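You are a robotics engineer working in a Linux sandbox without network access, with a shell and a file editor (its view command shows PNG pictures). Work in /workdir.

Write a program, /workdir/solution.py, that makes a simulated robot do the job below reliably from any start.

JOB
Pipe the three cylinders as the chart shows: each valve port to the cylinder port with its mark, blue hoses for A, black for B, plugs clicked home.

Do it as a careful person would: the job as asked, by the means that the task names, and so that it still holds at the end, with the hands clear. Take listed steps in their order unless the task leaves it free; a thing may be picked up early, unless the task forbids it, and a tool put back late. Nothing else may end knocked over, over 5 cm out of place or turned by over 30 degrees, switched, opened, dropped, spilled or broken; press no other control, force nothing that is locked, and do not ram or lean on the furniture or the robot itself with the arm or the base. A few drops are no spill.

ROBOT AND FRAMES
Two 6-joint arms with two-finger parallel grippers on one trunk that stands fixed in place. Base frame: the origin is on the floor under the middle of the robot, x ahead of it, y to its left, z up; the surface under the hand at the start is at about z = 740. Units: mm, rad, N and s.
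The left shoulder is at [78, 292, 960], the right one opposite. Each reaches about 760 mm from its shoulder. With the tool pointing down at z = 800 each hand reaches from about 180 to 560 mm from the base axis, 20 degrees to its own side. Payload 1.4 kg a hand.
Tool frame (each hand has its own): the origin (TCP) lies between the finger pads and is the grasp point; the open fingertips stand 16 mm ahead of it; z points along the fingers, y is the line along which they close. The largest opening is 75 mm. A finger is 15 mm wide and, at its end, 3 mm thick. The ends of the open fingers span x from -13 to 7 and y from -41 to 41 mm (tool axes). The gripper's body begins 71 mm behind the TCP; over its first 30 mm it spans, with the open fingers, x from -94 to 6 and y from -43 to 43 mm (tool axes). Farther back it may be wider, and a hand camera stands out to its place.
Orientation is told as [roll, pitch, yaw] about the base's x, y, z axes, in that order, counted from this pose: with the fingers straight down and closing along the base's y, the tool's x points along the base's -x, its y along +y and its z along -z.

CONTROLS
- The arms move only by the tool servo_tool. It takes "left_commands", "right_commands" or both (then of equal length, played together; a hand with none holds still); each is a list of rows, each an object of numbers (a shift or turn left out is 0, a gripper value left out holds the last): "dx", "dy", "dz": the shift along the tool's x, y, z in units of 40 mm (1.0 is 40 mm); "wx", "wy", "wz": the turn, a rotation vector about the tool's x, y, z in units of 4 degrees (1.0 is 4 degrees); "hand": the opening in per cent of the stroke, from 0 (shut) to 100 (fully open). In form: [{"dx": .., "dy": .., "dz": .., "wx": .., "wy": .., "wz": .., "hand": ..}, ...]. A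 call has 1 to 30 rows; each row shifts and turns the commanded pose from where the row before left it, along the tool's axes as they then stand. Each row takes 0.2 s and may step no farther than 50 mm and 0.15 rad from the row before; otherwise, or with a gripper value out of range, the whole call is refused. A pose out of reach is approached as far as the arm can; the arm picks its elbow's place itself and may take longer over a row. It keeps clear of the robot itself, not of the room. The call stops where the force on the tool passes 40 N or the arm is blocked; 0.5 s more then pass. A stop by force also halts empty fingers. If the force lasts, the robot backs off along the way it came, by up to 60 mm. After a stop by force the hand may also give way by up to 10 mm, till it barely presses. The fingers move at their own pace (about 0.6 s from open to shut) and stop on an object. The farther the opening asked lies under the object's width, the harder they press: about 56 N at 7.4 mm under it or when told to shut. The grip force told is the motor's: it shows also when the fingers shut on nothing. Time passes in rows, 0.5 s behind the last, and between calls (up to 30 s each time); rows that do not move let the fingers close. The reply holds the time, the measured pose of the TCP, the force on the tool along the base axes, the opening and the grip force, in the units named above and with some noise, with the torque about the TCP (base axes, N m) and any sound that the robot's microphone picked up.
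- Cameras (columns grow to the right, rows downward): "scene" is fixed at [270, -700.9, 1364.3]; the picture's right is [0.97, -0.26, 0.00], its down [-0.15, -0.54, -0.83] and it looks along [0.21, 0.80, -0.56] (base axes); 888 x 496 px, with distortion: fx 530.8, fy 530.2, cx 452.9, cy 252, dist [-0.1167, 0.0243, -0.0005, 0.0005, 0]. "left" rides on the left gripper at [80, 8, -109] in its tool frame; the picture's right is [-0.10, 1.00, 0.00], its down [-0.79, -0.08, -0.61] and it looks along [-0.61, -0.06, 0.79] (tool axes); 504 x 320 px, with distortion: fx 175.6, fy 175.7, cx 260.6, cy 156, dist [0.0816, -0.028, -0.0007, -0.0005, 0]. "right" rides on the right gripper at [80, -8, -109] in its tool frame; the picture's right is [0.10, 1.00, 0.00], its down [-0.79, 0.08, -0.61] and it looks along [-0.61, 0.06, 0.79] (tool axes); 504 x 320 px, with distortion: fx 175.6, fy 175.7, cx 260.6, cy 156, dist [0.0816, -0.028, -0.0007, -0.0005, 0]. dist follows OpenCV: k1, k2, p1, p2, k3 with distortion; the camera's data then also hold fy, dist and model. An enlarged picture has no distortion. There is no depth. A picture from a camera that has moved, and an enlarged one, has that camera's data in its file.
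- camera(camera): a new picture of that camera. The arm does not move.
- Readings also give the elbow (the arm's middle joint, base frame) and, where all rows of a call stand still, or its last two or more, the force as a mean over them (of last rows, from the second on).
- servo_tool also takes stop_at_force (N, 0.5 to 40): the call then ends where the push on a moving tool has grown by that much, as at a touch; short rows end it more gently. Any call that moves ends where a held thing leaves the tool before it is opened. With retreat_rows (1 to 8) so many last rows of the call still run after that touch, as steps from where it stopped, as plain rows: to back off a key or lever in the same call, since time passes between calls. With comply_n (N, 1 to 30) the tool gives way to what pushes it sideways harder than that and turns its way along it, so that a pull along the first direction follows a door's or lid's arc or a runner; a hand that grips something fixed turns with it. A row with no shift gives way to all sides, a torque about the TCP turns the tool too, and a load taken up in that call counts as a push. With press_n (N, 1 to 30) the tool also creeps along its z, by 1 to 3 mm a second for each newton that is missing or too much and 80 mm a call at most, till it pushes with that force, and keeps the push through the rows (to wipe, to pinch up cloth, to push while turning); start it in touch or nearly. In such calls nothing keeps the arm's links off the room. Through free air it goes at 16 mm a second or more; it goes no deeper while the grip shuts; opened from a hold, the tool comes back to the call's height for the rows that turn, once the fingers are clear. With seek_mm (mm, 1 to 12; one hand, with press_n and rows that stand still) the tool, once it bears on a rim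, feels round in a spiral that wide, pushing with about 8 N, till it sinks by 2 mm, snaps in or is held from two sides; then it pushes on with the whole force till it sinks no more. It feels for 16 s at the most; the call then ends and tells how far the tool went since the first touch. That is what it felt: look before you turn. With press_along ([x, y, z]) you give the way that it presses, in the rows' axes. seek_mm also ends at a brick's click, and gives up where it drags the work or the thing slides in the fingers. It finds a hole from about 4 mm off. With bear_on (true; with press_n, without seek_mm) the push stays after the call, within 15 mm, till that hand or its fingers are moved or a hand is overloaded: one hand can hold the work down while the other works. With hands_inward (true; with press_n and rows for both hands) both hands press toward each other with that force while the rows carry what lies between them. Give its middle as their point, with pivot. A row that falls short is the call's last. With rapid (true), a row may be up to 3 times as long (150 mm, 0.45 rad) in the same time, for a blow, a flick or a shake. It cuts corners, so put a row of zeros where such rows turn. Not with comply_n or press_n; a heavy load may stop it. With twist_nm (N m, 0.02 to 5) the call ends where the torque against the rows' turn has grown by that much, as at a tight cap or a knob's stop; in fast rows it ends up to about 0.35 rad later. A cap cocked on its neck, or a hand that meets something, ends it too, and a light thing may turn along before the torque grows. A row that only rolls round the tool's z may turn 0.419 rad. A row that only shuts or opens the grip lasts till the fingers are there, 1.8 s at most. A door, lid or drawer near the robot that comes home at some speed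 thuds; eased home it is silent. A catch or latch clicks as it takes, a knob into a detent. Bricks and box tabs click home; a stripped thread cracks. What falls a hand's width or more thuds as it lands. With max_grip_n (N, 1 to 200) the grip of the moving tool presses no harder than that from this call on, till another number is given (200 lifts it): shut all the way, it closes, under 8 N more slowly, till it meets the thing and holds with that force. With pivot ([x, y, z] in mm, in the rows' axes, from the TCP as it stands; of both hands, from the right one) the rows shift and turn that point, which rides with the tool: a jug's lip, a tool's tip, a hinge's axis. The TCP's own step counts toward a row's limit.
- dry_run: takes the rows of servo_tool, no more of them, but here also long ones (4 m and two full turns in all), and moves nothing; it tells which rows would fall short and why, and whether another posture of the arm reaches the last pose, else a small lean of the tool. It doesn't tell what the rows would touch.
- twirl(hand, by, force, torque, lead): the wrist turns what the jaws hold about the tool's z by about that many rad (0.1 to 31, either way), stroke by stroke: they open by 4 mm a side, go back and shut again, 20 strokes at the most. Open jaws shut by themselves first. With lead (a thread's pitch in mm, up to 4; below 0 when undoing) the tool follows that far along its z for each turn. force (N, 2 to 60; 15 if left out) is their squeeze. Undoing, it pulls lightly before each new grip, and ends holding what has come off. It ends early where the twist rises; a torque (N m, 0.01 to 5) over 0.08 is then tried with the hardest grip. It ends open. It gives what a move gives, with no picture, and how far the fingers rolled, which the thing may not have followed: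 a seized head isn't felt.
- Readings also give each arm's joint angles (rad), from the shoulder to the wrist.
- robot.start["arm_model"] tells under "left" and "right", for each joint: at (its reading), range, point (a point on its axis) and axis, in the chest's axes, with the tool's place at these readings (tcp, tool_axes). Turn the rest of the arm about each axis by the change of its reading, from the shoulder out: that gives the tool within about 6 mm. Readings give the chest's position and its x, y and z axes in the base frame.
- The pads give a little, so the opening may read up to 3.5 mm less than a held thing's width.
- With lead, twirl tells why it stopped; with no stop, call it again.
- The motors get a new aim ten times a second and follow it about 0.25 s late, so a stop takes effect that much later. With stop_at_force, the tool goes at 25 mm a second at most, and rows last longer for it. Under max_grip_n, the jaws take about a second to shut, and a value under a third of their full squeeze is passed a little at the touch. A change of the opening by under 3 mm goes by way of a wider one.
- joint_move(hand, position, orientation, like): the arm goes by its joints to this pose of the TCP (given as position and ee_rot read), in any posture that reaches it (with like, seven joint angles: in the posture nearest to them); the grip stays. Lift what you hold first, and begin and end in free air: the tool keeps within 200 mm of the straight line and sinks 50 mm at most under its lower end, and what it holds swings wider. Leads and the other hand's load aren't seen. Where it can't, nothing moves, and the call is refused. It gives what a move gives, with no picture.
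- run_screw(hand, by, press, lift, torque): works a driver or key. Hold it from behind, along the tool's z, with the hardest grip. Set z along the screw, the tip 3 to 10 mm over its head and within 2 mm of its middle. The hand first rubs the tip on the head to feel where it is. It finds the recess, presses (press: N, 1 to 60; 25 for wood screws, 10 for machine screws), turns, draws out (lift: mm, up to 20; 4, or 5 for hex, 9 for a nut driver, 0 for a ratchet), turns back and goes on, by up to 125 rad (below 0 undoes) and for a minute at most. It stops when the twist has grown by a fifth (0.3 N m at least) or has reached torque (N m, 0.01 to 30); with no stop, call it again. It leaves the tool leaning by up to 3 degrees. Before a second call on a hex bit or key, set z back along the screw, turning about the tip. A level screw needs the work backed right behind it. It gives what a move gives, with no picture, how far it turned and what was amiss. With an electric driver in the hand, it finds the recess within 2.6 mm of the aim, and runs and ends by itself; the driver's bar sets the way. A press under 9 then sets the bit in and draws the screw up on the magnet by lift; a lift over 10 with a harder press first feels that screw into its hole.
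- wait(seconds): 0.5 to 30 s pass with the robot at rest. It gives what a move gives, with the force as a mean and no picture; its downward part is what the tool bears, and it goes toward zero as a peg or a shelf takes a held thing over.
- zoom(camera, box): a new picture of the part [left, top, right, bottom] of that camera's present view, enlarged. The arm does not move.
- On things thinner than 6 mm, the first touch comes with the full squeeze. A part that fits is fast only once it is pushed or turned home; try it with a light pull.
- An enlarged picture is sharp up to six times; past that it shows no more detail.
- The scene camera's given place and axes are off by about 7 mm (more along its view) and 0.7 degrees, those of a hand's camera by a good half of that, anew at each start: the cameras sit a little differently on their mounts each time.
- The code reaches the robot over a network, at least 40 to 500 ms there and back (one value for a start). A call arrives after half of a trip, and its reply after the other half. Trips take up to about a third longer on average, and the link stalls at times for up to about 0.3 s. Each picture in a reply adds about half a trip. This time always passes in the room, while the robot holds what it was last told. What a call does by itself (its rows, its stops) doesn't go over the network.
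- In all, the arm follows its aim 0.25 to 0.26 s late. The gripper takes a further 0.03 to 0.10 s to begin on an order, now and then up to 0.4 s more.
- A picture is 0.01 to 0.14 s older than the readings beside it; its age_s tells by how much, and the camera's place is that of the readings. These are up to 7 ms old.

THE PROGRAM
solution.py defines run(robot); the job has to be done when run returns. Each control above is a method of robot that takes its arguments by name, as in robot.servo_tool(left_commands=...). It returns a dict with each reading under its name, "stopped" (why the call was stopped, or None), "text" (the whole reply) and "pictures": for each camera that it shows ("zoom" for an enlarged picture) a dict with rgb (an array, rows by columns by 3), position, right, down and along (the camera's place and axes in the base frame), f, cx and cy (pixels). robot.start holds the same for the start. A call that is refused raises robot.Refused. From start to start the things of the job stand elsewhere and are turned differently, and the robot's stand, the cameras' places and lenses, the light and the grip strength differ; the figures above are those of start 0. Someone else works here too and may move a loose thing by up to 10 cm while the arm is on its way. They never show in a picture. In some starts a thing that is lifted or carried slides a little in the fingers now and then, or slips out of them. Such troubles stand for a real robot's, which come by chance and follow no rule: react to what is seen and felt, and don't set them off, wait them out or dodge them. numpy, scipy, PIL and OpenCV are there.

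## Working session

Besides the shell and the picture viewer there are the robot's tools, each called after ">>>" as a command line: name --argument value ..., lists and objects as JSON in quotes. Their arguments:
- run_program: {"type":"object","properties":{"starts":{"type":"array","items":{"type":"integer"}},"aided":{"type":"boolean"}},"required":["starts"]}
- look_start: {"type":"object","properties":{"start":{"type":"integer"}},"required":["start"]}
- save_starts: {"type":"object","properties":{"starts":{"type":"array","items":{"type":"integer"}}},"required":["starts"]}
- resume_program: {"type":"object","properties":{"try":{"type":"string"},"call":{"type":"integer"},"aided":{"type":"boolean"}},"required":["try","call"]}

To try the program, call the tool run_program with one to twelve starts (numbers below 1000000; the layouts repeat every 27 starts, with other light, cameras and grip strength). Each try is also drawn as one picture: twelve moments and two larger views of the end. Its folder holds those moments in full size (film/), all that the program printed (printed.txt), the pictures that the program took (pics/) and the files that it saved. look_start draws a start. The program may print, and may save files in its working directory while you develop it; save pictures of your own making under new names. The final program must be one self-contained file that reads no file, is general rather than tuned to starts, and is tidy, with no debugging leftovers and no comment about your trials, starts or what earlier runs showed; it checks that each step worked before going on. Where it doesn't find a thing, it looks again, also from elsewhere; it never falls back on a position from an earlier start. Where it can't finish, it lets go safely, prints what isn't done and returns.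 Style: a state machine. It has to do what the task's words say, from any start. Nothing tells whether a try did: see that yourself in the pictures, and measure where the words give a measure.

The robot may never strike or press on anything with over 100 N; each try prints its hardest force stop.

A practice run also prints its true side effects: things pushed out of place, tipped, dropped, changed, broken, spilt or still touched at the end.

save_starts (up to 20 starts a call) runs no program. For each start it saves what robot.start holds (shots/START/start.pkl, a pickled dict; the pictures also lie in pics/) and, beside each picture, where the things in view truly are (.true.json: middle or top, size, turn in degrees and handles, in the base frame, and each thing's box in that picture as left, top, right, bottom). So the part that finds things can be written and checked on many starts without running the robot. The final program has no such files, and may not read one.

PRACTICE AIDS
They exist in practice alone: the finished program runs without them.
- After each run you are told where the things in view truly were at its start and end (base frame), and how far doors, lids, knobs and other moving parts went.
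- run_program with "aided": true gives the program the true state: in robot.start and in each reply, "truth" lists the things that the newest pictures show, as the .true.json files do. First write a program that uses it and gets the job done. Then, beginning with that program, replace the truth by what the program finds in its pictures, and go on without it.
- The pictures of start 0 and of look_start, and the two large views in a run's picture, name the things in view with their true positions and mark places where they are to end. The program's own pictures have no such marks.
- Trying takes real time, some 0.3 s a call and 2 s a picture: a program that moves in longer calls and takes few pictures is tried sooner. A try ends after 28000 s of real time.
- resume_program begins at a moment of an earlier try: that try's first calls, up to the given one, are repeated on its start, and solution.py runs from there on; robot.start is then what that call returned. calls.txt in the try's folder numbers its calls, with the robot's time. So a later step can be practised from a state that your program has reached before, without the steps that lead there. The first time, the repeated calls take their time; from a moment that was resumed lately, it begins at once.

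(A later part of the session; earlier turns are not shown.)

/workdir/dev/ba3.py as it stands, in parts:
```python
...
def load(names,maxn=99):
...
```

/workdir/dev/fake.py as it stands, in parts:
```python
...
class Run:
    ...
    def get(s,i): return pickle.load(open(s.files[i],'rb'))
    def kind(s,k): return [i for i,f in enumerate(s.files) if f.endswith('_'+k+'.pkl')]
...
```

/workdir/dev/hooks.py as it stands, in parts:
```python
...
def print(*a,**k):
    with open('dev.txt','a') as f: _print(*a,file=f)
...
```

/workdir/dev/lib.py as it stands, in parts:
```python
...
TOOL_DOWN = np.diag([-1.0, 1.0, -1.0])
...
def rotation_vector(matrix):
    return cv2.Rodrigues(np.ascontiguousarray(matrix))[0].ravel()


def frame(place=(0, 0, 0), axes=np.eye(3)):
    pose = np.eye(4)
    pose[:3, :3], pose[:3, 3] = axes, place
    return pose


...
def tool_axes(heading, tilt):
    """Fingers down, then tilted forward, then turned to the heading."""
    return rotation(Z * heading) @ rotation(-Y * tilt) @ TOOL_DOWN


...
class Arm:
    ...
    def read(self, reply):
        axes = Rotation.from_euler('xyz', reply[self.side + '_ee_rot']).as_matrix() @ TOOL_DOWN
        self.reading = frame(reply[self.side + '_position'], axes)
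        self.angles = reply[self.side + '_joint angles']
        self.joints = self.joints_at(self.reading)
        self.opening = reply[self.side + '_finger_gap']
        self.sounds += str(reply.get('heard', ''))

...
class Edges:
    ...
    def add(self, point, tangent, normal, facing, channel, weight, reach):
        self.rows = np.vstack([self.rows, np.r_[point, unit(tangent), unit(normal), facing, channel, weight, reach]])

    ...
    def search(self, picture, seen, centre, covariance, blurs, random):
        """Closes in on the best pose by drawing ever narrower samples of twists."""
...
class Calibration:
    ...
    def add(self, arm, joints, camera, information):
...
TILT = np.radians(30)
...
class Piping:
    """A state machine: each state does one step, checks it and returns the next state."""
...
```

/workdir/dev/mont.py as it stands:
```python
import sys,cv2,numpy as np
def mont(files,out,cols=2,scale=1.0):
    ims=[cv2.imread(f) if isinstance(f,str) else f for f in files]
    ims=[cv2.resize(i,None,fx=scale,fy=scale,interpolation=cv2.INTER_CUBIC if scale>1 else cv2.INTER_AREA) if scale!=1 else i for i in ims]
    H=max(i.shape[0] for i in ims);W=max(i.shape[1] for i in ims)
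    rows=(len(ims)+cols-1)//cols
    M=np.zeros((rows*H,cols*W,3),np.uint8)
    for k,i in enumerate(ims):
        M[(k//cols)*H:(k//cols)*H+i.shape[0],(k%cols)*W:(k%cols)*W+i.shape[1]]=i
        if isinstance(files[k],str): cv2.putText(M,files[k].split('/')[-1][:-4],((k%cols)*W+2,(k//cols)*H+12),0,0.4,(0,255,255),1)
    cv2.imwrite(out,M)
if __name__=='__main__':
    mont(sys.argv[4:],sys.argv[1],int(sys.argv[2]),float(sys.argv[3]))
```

```bash
cd /workdir/dev; cat hooks.py fake.py build.py lg sv.py held_data.py t29.py; ls ../runs; du -sh ../runs; df -h /workdir | tail -1
```

```text
# ======== development hooks
import os as _os, pickle as _pk, sys as _sys, time as _time
np.set_printoptions(precision=1, suppress=True, linewidth=170)
_J=[None];_N=[0];_T0=_time.time();_CALLS=[0];_MOV=[];_TRUTH=[None]
_print=print
def print(*a,**k):
    with open('dev.txt','a') as f: _print(*a,file=f)
def note(kind,**kw):
    _os.makedirs('rec',exist_ok=True);_pk.dump(dict(kind=kind,call=_CALLS[0],**kw),open('rec/%04d_%s.pkl'%(_N[0],kind),'wb'));_N[0]+=1
class Spy:
    def __init__(s,r):
        s.r=r;s.start=r.start;s.Refused=r.Refused;s.last=None;note('start',start=r.start)
    def __getattr__(s,name):
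        def f(**kw):
            s.last=getattr(s.r,name)(**kw);_CALLS[0]+=1
            if s.last.get('stopped') or 'out of reach' in s.last['text']: print('   !',_CALLS[0],name,str(s.last.get('stopped'))[:75],[l[:170] for l in s.last['text'].split('\n') if 'out of reach' in l])
            ex=[k for k in s.last if not k.startswith(('left','right','chest','stop','text','time','pictures','truth','taken')) and 'times' not in k]
            if ex: print('   extra',_CALLS[0],{k:s.last[k] for k in ex})
            return s.last
        return f
_pi=Picture.__init__
def _init(s,arm,box=None):
    _pi(s,arm,box);r=arm.robot.last;d=dict(list(r['pictures'].values())[0]);d['rgb']=cv2.imencode('.png',d['rgb'])[1]
    s.no=_N[0];s.truth=r.get('truth')
    note('pic',side=arm.side,box=box,data=d,opening=arm.opening,angles=arm.angles,corr=arm.correction,values=arm.calibration.values,cov=arm.calibration.covariance,by=_sys._getframe(1).f_code.co_name,truth=s.truth,plugged=set(_J[0].plugged),held=_J[0].held,port=_J[0].move and _J[0].move.port,colour=_J[0].move and _J[0].move.grasp.plug.colour)
Picture.__init__=_init
_fit=Edges.fit;_Q=[]
def _f(s,*a,**k):
    r=_fit(s,*a,**k);_Q.append((r[2],round(float(r[3]),2)));return r
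Edges.fit=_f
_loc=locate
def locate(arm,pictures,*a,**k):
    _Q.clear();arm.correction=np.eye(4);pred=arm.calibration.predict(arm,pictures[0].joints)[0];ok=_loc(arm,pictures,*a,**k);r=arm.camera(pictures[0].joints) if ok else None
    tw=None if r is None else twist_between(pred,r)*[1,1,1,57.3,57.3,57.3]
    note('loc',nos=[p.no for p in pictures],camera=r,values=arm.calibration.values,corr=arm.correction)
    print('   loc',pictures[0].no,_sys._getframe(1).f_code.co_name,arm.side,max(_Q,key=lambda q:q[0]*q[1]),tw);return ok
_play=Arm.play
def _p(s,aims,opening=None):
    q0=s.joints;r=_play(s,aims,opening);_MOV.append(dict(side=s.side,q0=q0,aims=np.array(aims),q=s.joints,ok=r,known=s.aim_known,call=_CALLS[0],by=_sys._getframe(1).f_code.co_name,lag=s.lag,droop=s.droop));return r
Arm.play=_p

def _fmt(e): return '%s(%.0f,%.0f,%.0f|%.2f)'%(e.colour[:3],*e.place,np.degrees(e.heading),e.score) if isinstance(e,Plug) else e[0][0]+e[1]
def _wrap(n):
    f=getattr(Piping,n)
    def g(s):
        c=_CALLS[0];t=_time.time()
        if n in('pick','align','recover'): print(n,'call',c,'pic',_N[0])
        r=f(s)
        if n=='plan':
            m=s.move
            if m is None: print('PLAN none',len(s.tables),[_fmt(p) for p in distinct(sum((x for _,x in s.tables),[])) if p.score>.4])
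            else:
                print('PLAN %.0fs'%(_time.time()-t),m.grasp.arm.side,_fmt(m.grasp.plug),'sw %.0f ln %.0f gc %.1f'%(np.degrees(m.grasp.swing),np.degrees(m.grasp.lean),m.grasp.cost),'->',_fmt(m.port),m.spot and _fmt(m.spot),'c %.0f'%m.cost)
                print('   links',*['%s-%s:%.0f'%(_fmt(a),_fmt(b),k) for a,b,k in s.links])
        if n=='pick': print('   gap',s.arm.opening)
        return r
    g.__name__=n;setattr(Piping,n,g)
for _n in 'calibrate survey plan pick lay_down align enter back_out press release confirm inspect recover'.split(): _wrap(_n)
_push=Arm.push
def _pu(s,pose,d,forces):
    r=_push(s,pose,d,forces);J=_J[0]
    if J.held is not None: print('   push',forces[-1],carried(inverse(J.home)@s.pose()@J.held,X*STEM_TIP)-X*HEX_END,s.robot.last[s.side+'_force'],s.opening)
    return r
Arm.push=_pu
_steer=Piping.steer
def _st(s,goal,point,*a,**k):
    c=_CALLS[0];r=_steer(s,goal,point,*a,**k);print('   steer',_CALLS[0]-c,carried(s.arm.pose(),point)-carried(goal,point));return r
Piping.steer=_st
_fh=find_held
def find_held(arm,picture,held,*a):
    _Q.clear();r=_fh(arm,picture,held,*a);print('   held',picture.no,_Q,twist_between(np.eye(4),inverse(held)@r)*[1,1,1,57.3,57.3,57.3]);return r
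_rel=Piping.release
def release(s):
    a=s.arm;c=Picture(a,zoom_box(a,carried(a.pose()@s.held,5*X),5.5));Picture(a);Picture(a,zoom_box(a,PORTS[s.move.port],2.2));return _rel(s)
if _os.environ.get('X') is None: Piping.release=release
def run(robot):
    J=_J[0]=Piping(Spy(robot))
    try: J.run()
    except BaseException:
        import traceback;print(traceback.format_exc());_print(traceback.format_exc()[-600:])
    _pk.dump(_MOV,open('moves.pkl','wb'));print('END calls',_CALLS[0],'real %.0f'%(_time.time()-_T0));_print(len(J.plugged),'plugged')
import sys,pickle;sys.path.insert(0,'/workdir/dev')
from lib import *
np.set_printoptions(precision=2,suppress=True,linewidth=170)
class Fake:
    class Refused(Exception): pass
    def __init__(s,start): s.start=start;s.next=None
    def camera(s,camera): return s.next or s.start
    def zoom(s,camera,box): return s.next
def start(n): return pickle.load(open(f'/workdir/shots/{n}/start.pkl','rb'))
def draw(pic,edges,seen,s=2,flip=True):
    im=cv2.resize(pic.rgb[:,:,::-1].astype(np.uint8),None,fx=s,fy=s,interpolation=cv2.INTER_CUBIC)
    rows,px,n,sc=edges.in_view(pic,seen)
    for (a,b),k in zip(px,rows[:,12]): cv2.circle(im,(int((a+.5)*s),int((b+.5)*s)),1,[(0,0,255),(0,255,0),(255,255,0),(255,0,255)][int(k)],-1)
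    return cv2.rotate(im,cv2.ROTATE_180) if flip else im
import glob,os
class Run:
    def __init__(s,name):
        s.dir=sorted(glob.glob(f'/workdir/runs/{name}'))[0];s.files=sorted(glob.glob(s.dir+'/rec/*.pkl'))
        s.rb=Fake(s.get(0)['start']);s.arms={h:Arm(s.rb,h) for h in('left','right')}
    def get(s,i): return pickle.load(open(s.files[i],'rb'))
    def kind(s,k): return [i for i,f in enumerate(s.files) if f.endswith('_'+k+'.pkl')]
    def pic(s,i,values=True):
        r=s.get(i);a=s.arms[r['side']];d=dict(r['data']);d['rgb']=cv2.imdecode(d['rgb'],1)
        a.opening,a.angles=r['opening'],r['angles']
        if values and len(r['values'])==22: a.calibration.values,a.calibration.covariance=r['values'],r['cov']
        a.correction=r.get('corr',np.eye(4))
        s.rb.next=dict(pictures={a.side:d,'zoom':d});p=Picture(a,r['box']);p.arm=a;p.no=i;p.truth=r['truth'];p.by=r['by'];a.joints=p.joints;return p
from mont import mont
def mapimg(M,plugs=(),s=1.3,rgb=None):
    L=M.layers;im=np.dstack([L['blue']+L['steel']*.6+L['table']*.25,L['brass']+L['steel']*.6+L['table']*.25,L['black']+L['brass']+L['steel']*.6+L['table']*.25]) if rgb is None else rgb
    im=np.ascontiguousarray(cv2.resize((np.clip(im,0,1)*255).astype(np.uint8)[::-1,::-1],None,fx=s,fy=s));H,W=M.known.shape
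    M.f=f=lambda p:(int((W-.5-(p[1]-M.low[1]))*s),int((H-.5-(p[0]-M.low[0]))*s))
    for p in plugs: cv2.arrowedLine(im,f(p.point(-22)),f(p.point(27)),(0,255,0),1);cv2.putText(im,'%.2f'%p.score,f(p.place+[-22,0]),0,.45,(255,255,255) if p.colour=='black' else (255,255,0),1)
    return im
def up(p): return cv2.rotate(p.rgb[:,:,::-1].astype(np.uint8),cv2.ROTATE_180)
def label(im,t): im=np.ascontiguousarray(im);cv2.putText(im,str(t),(3,14),0,.5,(0,255,255),1);return im
def survey_at(R,first):
    ids=[i for i in R.kind('pic') if i>=first][:7];ps=[R.pic(i) for i in ids];a=ps[0].arm
    l=R.get([i for i in R.kind('loc') if i>first][0]);a.calibration.values,a.correction=l['values'],l['corr']
    views=[(p,a.camera(p.joints)) for p in ps[::-1]];M=TableMap(views,(-330,-560),(20,560));M.views=views;M.plugged=R.get(first)['plugged'];M.truth=ps[0].truth;return M
def surveys(R): return [i for i in R.kind('pic') if (r:=R.get(i))['by']=='survey' and r['box'] is None]
def rgbmap(M):
    H,W=M.known.shape;xs,ys=np.meshgrid(np.arange(H)+M.low[0],np.arange(W)+M.low[1],indexing='ij');pts=np.dstack([xs,ys,np.full(xs.shape,8.)]);col=np.zeros(pts.shape,np.float32)
    for p,cam in M.views[::-1]:
        px=p.pixels(carried(inverse(cam),pts)).astype(np.float32);sh=p.shows(px,1);col[sh]=cv2.remap(p.rgb,px,None,cv2.INTER_LINEAR)[sh]
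    return (col[...,::-1]/255)**.8
import sys,glob
src=''.join(open(f).read() for f in sorted(glob.glob('/workdir/dev/src/*.py')))
open('/workdir/dev/lib.py','w').write(src)
if len(sys.argv)>1:
    extra=''.join(open('/workdir/dev/'+f+'.py').read() for f in sys.argv[1:] if f!='final')
    open('/workdir/solution.py','w').write(src+extra)
#!/bin/bash
# short log
grep -v -E "^   (loc|steer|links|push (2|6) )|^(pick|align|recover) call" /workdir/runs/$1/dev.txt | cut -c1-${2:-150}
from fake import *
ims=[];rnd=np.random.default_rng(0)
for arg in sys.argv[1:]:
    n,k=arg.split(':');R=Run(n);S=surveys(R);first=S[int(k)] if int(k)<0 else [s for s in S if s>=int(k)][0]
    M=survey_at(R,first);P=[p for p in distinct(M.plugs('blue',rnd)+M.plugs('black',rnd)) if p.score>.5]
    ims.append(label(mapimg(M,P,1.4,rgbmap(M))[:410,120:-120],'%s %d'%(n,first)))
mont(ims,'/workdir/v/a.png',1)
from fake import *
ORG={0:(516,50),1:(466.5,-100),2:(466.5,-100),4:(466.5,-150)}
def origin(R):
    n=int(R.dir.split('start')[-1])%27
    if n in ORG: return np.r_[ORG[n],740]
    v=np.mean([R.get(R.kind('loc')[k])['values'][:2] for k in(4,9)],0);return np.r_[min((466.5,516),key=lambda x:abs(x-v[0])),50*np.round(v[1]/50),740]
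def truth_pose(t,o,h):
    A=rotation(Z*h)@rotation(Y*np.radians(90-t['tilt']));return frame(t['centre']-o-2.5*A[:,0],A)
def cases(runs,kinds):
  for n in runs:
    R=Run(n);o=origin(R);Ls=[R.get(i) for i in R.kind('loc')];L={l['nos'][-1]:l for l in Ls}
    for i in R.kind('pic'):
        r=R.get(i)
        if r['by'] in kinds and r['box'] is not None and (r['data']['f']>900 or r['by']=='pick'):
            p=R.pic(i);a=p.arm;cam=L[i]['camera'] if i in L else a.camera()
            if cam is None: continue
            tool=cam@inverse(a.true_mount());nom=tool@Grasp(a,None).held()
            if r['by']=='pick': nom=shifted(nom,tool[:3,:3]@[np.sin(TILT),0,np.cos(TILT)]*HOVER)
            T=[truth_pose(t,o,np.arctan2(nom[1,0],nom[0,0])) for t in r['truth'] or [] if 'plug' in t['name'] and t['name'].startswith(r['colour'])];T=[t for t in T if np.linalg.norm((t-nom)[:3,3])<22]
            yield n[1:3]+'_'+n.split('start')[1]+':%d'%i,p,cam,nom,(T[0] if T else None),r
from held_data import *
import time,lib
rnd=np.random.default_rng(0);ims=[];E=[];t0=time.time();n=0
for name,p,cam,nom,T,r in cases(sys.argv[1:] or ['020_start'+k for k in'0124'],('pick',)):
    a=p.arm;h=np.arctan2(nom[1,0],nom[0,0]);R=Run('0'+name[:2]+'_start'+name[3:].split(':')[0])
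    log=open(R.dir+'/dev.txt').read().split('\n');k=[j for j,l in enumerate(log) if l.startswith('pick call') and 0<=p.no-int(l.split()[-1])<=2][0]
    v=[float(x) for x in log[k-2].split('(')[1].split('|')[0].split(',')];P=level_frame([v[0],v[1],8],np.radians(v[2]));n+=2
    T=[truth_pose(t,origin(R),np.radians(v[2])) for t in r['truth'] if 'plug' in t['name']];T=[t for t in T if np.linalg.norm((t-P)[:3,3])<15]
    F=[fit_plug(p,r['colour'],inverse(cam)@P,spread([3.5,3.5,1.5],[3,4,4]),rnd) for _ in range(2)];es=[cam@f[2] for f in F];e=es[0]
    out='%s %s q%.2f/%.2f sh%.2f '%(name,r['colour'][:3],F[0][0],F[1][0],F[0][1])+'%s p%.0f y%.0f'%(np.round((inverse(P)@e)[:3,3],1),np.degrees(-e[2,0]),np.degrees((inverse(P)@e)[1,0]))
    dd=np.linalg.norm(carried(es[0],27*X)-carried(es[1],27*X))
    if T: T=T[0];d=np.r_[(inverse(T)@e)[:3,3],np.degrees(T[2,0]-e[2,0])];out+=' ERR %s'%np.round(d,1)
    print(out,'dd %.1f'%dd,'NOT' if 'not where' in log[k+2] else '')
    if F[0][0]<.42 or dd>3 or 'not where' in log[k+2]: p.rgb=255*(p.rgb/255)**.7;ims.append(label(draw(p,F[0][3],F[0][2],1.2)[40:340,152:452],name))
mont(ims[:15],'/workdir/v/a.png',5)
002_start1
004_start0
005_start0
006_start0
007_start0
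008_start0
009_start0
010_start0
011_start0
012_start0
013_start0
014_start0
015_start4
016_start1
016_start13
016_start2
016_start22
017_start0
017_start1
018_start0
018_start1
018_start4
019_start0
020_start0
020_start1
020_start2
020_start4
814M	../runs
/dev/vda        252G  2.3G   79G   3% /
```

```bash
cd /workdir/runs; tail -qn1 020_start*/dev.txt; ls 020_start4; ls -la --time-style=full-iso 020_start*/dev.txt 020_start*/rec/0000*; tail -3 020_start4/calls.txt | cut -c1-300; cat 020_start4/printed.txt | head
```

```text
END calls 455 real 1886
END calls 453 real 1080
END calls 647 real 1596
END calls 483 real 1120
calls.txt
dev.txt
film
film.png
moves.pkl
pics
printed.txt
rec
solution.py
-rw-r--r-- 1 agent agent   25637 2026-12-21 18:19:09.213345956 +0000 020_start0/dev.txt
-rw-r--r-- 1 agent agent 2296551 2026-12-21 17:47:43.593233869 +0000 020_start0/rec/0000_start.pkl
-rw-r--r-- 1 agent agent   16653 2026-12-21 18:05:42.853298024 +0000 020_start1/dev.txt
-rw-r--r-- 1 agent agent 2296545 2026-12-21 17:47:42.945233831 +0000 020_start1/rec/0000_start.pkl
-rw-r--r-- 1 agent agent   17185 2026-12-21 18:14:21.465328851 +0000 020_start2/dev.txt
-rw-r--r-- 1 agent agent 2296547 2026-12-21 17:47:45.317233972 +0000 020_start2/rec/0000_start.pkl
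-rw-r--r-- 1 agent agent   15438 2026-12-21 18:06:18.569300147 +0000 020_start4/dev.txt
-rw-r--r-- 1 agent agent 2296541 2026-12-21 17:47:38.718983714 +0000 020_start4/rec/0000_start.pkl
481 723.8 s camera
482 724.1 s zoom
483 728.8 s servo_tool
5 plugged
```

View /workdir/start0/pics/000_scene.png

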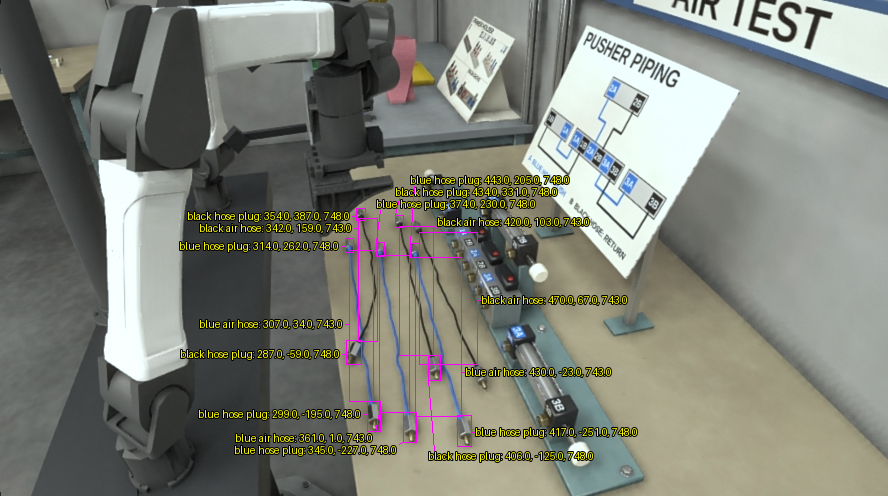

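```bash
cd /workdir/runs; grep -h -B3 -A1 "robot's body" 020_start*/dev.txt | cut -c1-230 | head -24; cd ../dev; python3 build.py; cat > t30.py <<'E'
from fake import *
R=Run('020_start4');w=R.get(0)['start']['pictures']['left'];print({k:v for k,v in w.items() if k!='rgb'})
for i in R.kind('pic')[22:29]:
    r=R.get(i);d=r['data'];print(r['side'],r['box'],d['f'],d['cx'],d['cy'],np.round(d['along'],3),cv2.imdecode(d['rgb'],1).shape)
E
python3 t30.py
```

```text
align call 143 pic 86
align: the plug sits too badly in the fingers for valve 3A
recover call 143 pic 86
   ! 145 servo_tool None ["right hand out of reach, approached as far as the arm can: row 4 (row 4: the arm would meet the robot's body; short by 12.0 mm and 0.0 rad)"]
   loc 86 survey right (388, 0.87) [-1.2 -0.2  0.7  0.1  0.1 -0.1]
--
   links blu(-211,189,89|0.99)-blu(-214,-267,-90|0.93):50 blu(-134,81,95|0.94)-blu(-109,-373,-88|0.89):22 blu(-140,-39,-1|0.89)-v1A:27 bla(-195,350,92|0.91)-bla(-171,-107,-83|0.83):50 bla(-89,272,81|0.88)-bla(-71,-180,-80|0.75):35
pick call 320 pic 148
   loc 148 pick right (220, 0.79) [0.1 0.8 1.1 0.2 0.  0.2]
   ! 324 servo_tool None ["right hand out of reach, approached as far as the arm can: row 4 (row 4: the arm would meet the robot's body; short by 14.0 mm and 0.0 rad)"]
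pick: the right arm was stopped
--
   links blu(-213,189,90|0.99)-blu(-215,-268,-90|0.92):50 blu(-136,80,95|0.94)-blu(-110,-373,-87|0.87):35 blu(-141,-39,-1|0.90)-v1A:49 bla(-197,349,93|0.90)-bla(-172,-108,-82|0.81):42 bla(-91,271,81|0.87)-bla(-72,-180,-80|0.74):48
pick call 337 pic 159
   loc 159 pick right (202, 0.77) [0.1 1.2 0.8 0.3 0.1 0.2]
   ! 341 servo_tool None ["right hand out of reach, approached as far as the arm can: row 4 (row 4: the arm would meet the robot's body; short by 15.0 mm and 0.0 rad)"]
pick: the right arm was stopped
--
   links blu(-212,189,90|0.99)-blu(-214,-267,-90|0.92):50 blu(-134,81,95|0.93)-blu(-109,-374,-87|0.88):35 blu(-140,-39,-1|0.89)-v1A:17 bla(-196,350,93|0.90)-bla(-171,-108,-82|0.82):50 bla(-89,272,80|0.89)-bla(-71,-181,-80|0.74):43
pick call 354 pic 170
   loc 170 pick right (247, 0.79) [0.3 0.7 0.9 0.2 0.  0.2]
   ! 358 servo_tool None ["right hand out of reach, approached as far as the arm can: row 4 (row 4: the arm would meet the robot's body; short by 13.0 mm and 0.0 rad)"]
pick: the right arm was stopped
--
{'position': array([ 190.3,   37.4, 1112.2]), 'right': array([ 0.11,  0.99, -0.  ]), 'down': array([ 0.78, -0.08,  0.62]), 'along': array([ 0.62, -0.07, -0.78]), 'f': 175.6, 'cx': 260.6, 'cy': 156.0, 'fy': 175.7, 'dist': array([ 0.08, -0.03, -0.  , -0.  ,  0.  ]), 'model': 'radial', 'age_s': 0.038}
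right None 175.6 260.6 156.0 [ 0.71 -0.06 -0.7 ] (320, 504, 3)
right (0, 0, 176, 112) 487.3 726.6 434.1 [ 0.71 -0.06 -0.7 ] (319, 504, 3)
right (164, 0, 340, 112) 514.4 275.5 440.3 [ 0.71 -0.06 -0.7 ] (319, 504, 3)
right (328, 0, 504, 112) 506.5 -183.9 438.4 [ 0.71 -0.06 -0.7 ] (319, 504, 3)
right (172, 84, 348, 196) 505.2 253.3 204.2 [ 0.71 -0.06 -0.7 ] (319, 504, 3)
right (60, 84, 250, 205) 468.0 518.3 189.1 [ 0.71 -0.06 -0.7 ] (319, 504, 3)
right (270, 84, 460, 205) 468.0 -12.2 189.1 [ 0.71 -0.06 -0.7 ] (319, 504, 3)
```

```bash
cd /workdir/dev; cat > probe.py <<'E'

import pickle
def run(robot):
    J=Piping(robot);out=[]
    for side in ('left','right'):
        a=[x for x in J.arms if x.side==side][0]
        P=frame((240,a.sign*420,990),tool_axes(0,.25));a.read(robot.joint_move(hand=side,position=P[:3,3].tolist(),orientation=Rotation.from_matrix(P[:3,:3]@TOOL_DOWN).as_euler('xyz').tolist()))
    a=J.arms[0]
    def row(A,B):
        v=np.r_[(B-A)[:3,3]@A[:3,:3]/40,np.degrees(rotation_vector(A[:3,:3].T@B[:3,:3]))/4];return dict(zip(('dx','dy','dz','wx','wy','wz'),v.tolist()))
    for z in (757,850):
      for y in range(-300,101,50):
        for h in (-90,-45,0,45,90):
            ps=[a.reading,frame((400,y,900),tool_axes(np.radians(h),TILT))]+[frame((x,y,z),tool_axes(np.radians(h),TILT)) for x in range(400,179,-10)]
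            r=robot.dry_run(right_commands=[row(A,B) for A,B in zip(ps,ps[1:])]);out.append((z,y,h,r['text']))
    pickle.dump(out,open('probe.pkl','wb'));print(out[12][3][:900]);print([k for k in r])
E
python3 build.py probe
```

```text
(no output)
```

>>> run_program --starts '[1]' --aided true

```text
start 1: the program ran to its end; ended at 17 s after 92 calls; force stops 0; side effects: none; picture: runs/021_start1/film.png
truly, at the start (base frame, mm): blue air hose middle [255.0, -138.0, 743.0]; blue hose plug middle [257.0, 90.0, 748.0], turned -1.0 degrees; blue hose plug middle [253.0, -367.0, 748.0], turned 179.0 degrees; black air hose middle [286.0, 19.0, 743.0]; black hose plug middle [274.0, 248.0, 748.0], turned 3.0 degrees; black hose plug middle [298.0, -209.0, 748.0], turned -177.0 degrees; blue air hose middle [346.0, -244.0, 743.0]; blue hose plug middle [336.0, -16.0, 748.0], turned 3.0 degrees; blue hose plug middle [357.0, -472.0, 748.0], turned -177.0 degrees; black air hose middle [369.0, -47.0, 743.0]; black hose plug middle [380.0, 181.0, 748.0], turned -3.0 degrees; black hose plug middle [359.0, -275.0, 748.0], turned 179.0 degrees; blue air hose middle [438.0, -198.0, 743.0]; blue hose plug middle [440.0, 30.0, 748.0], turned 0.0 degrees; blue hose plug middle [437.0, -427.0, 748.0], turned 180.0 degrees; black air hose middle [421.0, -83.0, 743.0]
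truly, at the end (base frame, mm): blue air hose middle [255.0, -138.0, 743.0]; blue hose plug middle [257.0, 90.0, 748.0], turned -1.0 degrees; blue hose plug middle [253.0, -367.0, 748.0], turned 179.0 degrees; black air hose middle [286.0, 19.0, 743.0]; black hose plug middle [274.0, 248.0, 748.0], turned 3.0 degrees; black hose plug middle [298.0, -209.0, 748.0], turned -177.0 degrees; blue air hose middle [346.0, -244.0, 743.0]; blue hose plug middle [336.0, -16.0, 748.0], turned 3.0 degrees; blue hose plug middle [357.0, -472.0, 748.0], turned -177.0 degrees; black air hose middle [369.0, -47.0, 743.0]; black hose plug middle [380.0, 181.0, 748.0], turned -3.0 degrees; black hose plug middle [359.0, -275.0, 748.0], turned 179.0 degrees; blue air hose middle [438.0, -198.0, 743.0]; blue hose plug middle [440.0, 30.0, 748.0], turned 0.0 degrees; blue hose plug middle [437.0, -427.0, 748.0], turned 180.0 degrees; black air hose middle [421.0, -83.0, 743.0]
right hand would fall short: row 11, 12, 13, 14, 15, 16, 17, 18, 19, 20, 21, 22, 23, 24 (row 11: the arm would meet the robot's body; short by 4.0 mm and 0.0 rad; no clear posture reaches the last pose from here)
['stopped', 'text', 'right hand would fall short', 'truth', 'pictures']
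```

```bash
cd /workdir/dev; cat > t31.py <<'E'
import pickle,re,glob
o=pickle.load(open(glob.glob('/workdir/runs/021_start1/**/probe.pkl',recursive=True)[0],'rb'))
s=''
for z,y,h,t in o:
    m=re.search(r'\(row (\d+): ([^;]*);',t);rows=re.search(r'row ([\d, ]+) \(',t)
    if h==-90: s+='\nz%d y%4d'%(z,y)
    if not m: s+='      ok       ';continue
    rs=[int(k) for k in rows.group(1).split(',')];base=int(m.group(1));
    ok=[400-10*(k-1) for k in range(1,24) if k not in rs];s+=' %4s %3s-%3s  '%('body' if 'body' in m.group(2) else m.group(2)[-4:],ok[0] if ok else '',ok[-1] if ok else '')
print(s);print(set(re.search(r'\(row (\d+): ([^;]*);',t).group(2) for *_,t in o if '(row' in t))
E
python3 t31.py
```

```text
z757 y-300 body 400-220   body 400-270   body 400-300   body 400-250   body 400-220  
z757 y-250 der) 400-230   body 400-280   body 400-300   body 400-250   body 400-220  
z757 y-200 der) 400-340   body 400-280   body 400-310   body 400-260   body 400-220  
z757 y-150 der)    -      body 400-280   body 400-310   body 400-260   body 400-230  
z757 y-100 der)    -      body 400-280   body 400-310   body 400-260   body 400-230  
z757 y -50 der)    -      body 400-290   body 400-310   body 400-260   body 400-230  
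z757 y   0 der)    -      body 400-290   body 400-320   body 400-270   body 400-230  
z757 y  50 der)    -      body 400-290   body 400-320   body 400-270   body 400-230  
z757 y 100 der)    -      der) 380-290   body 400-320   body 400-270   body 400-240  
z850 y-300 body 400-200   body 400-200   body 400-240   body 400-200   body 400-200  
z850 y-250 der) 400-240   body 400-200   body 400-240   body 400-200   body 400-200  
z850 y-200 der) 400-340   body 400-200   body 400-220   body 400-200   body 400-210  
z850 y-150 der)    -      body 400-200   body 400-180   body 400-210   body 400-210  
z850 y-100 der)    -      body 400-210   body 400-180   body 400-210   body 400-210  
z850 y -50 der)    -      body 400-210   body 400-180   body 400-210   body 400-210  
z850 y   0 der)    -      body 400-210   body 400-190   body 400-210   body 400-220  
z850 y  50 der)    -      der) 400-220   body 400-190   body 400-220   body 400-220  
z850 y 100 der)    -      der) 370-240   body 400-190   body 400-220   body 400-220  
{"the arm would meet the robot's body", 'joint 4 at its end (1 is at the shoulder)', 'joint 6 at its end (1 is at the shoulder)', 'joint 4, 6 at its end (1 is at the shoulder)'}
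```

```bash
cd /workdir; python3 - <<'E'
import json,glob,numpy as np
for n in range(27):
    P=set()
    for f in glob.glob(f'shots/{n}/**/*.true.json',recursive=True):
        t=json.load(open(f));t=t if isinstance(t,list) else t.get('things',t)
        for x in t:
            if 'plug' in x['name']: P.add(tuple(int(v) for v in (x.get('centre') or x.get('middle'))[:2]))
    P=sorted(P);print(n,len(P),P[:3],P[-1],'y',min(p[1] for p in P),max(p[1] for p in P))
E
```

```text
0 10 [(287, -59), (299, -195), (314, 262)] (443, 205) y -251 387
1 10 [(253, -367), (257, 90), (274, 248)] (440, 30) y -472 248
2 10 [(261, 58), (286, 190), (290, -398)] (392, -405) y -415 202
3 10 [(240, -276), (244, 181), (295, -316)] (443, 67) y -389 288
4 10 [(230, -277), (247, -11), (260, -468)] (439, -36) y -492 170
5 10 [(289, -357), (323, 99), (346, -184)] (477, -315) y -357 340
6 10 [(246, -292), (261, 164), (286, -424)] (388, 28) y -429 254
7 10 [(252, -275), (264, 182), (267, -363)] (383, 217) y -375 217
8 10 [(295, -287), (297, -372), (298, 77)] (447, -325) y -372 223
9 10 [(235, -247), (246, 77), (259, -380)] (410, -428) y -428 199
10 10 [(254, -291), (256, 29), (285, 164)] (386, 160) y -400 302
11 10 [(295, -292), (297, 165), (323, 345)] (444, 183) y -292 345
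12 10 [(255, 276), (267, -181), (292, 276)] (402, 200) y -270 288
13 10 [(300, 38), (315, -419), (381, 25)] (493, -205) y -432 252
14 10 [(246, 189), (262, -267), (302, 253)] (393, 192) y -319 283
15 10 [(298, -349), (306, 8), (334, -431)] (446, 43) y -502 159
16 10 [(298, -37), (305, 213), (338, -237)] (452, -398) y -477 213
17 10 [(250, 289), (270, -168), (294, 280)] (454, -96) y -258 347
18 10 [(291, -136), (326, 163), (332, -294)] (443, 334) y -343 334
19 10 [(297, -204), (306, 15), (310, -440)] (457, -363) y -440 241
20 10 [(250, 179), (261, 300), (279, -31)] (397, -281) y -281 409
21 10 [(249, -404), (255, 53), (301, -251)] (388, 111) y -450 206
22 10 [(246, -373), (262, 84), (288, 167)] (407, 258) y -379 258
23 10 [(263, 176), (280, -281), (287, 279)] (433, 140) y -313 279
24 10 [(267, 123), (280, -334), (311, -238)] (443, 314) y -362 314
25 10 [(293, -304), (293, 151), (326, 234)] (447, 192) y -304 284
26 10 [(306, -425), (309, 32), (328, 187)] (426, 61) y -425 248
```

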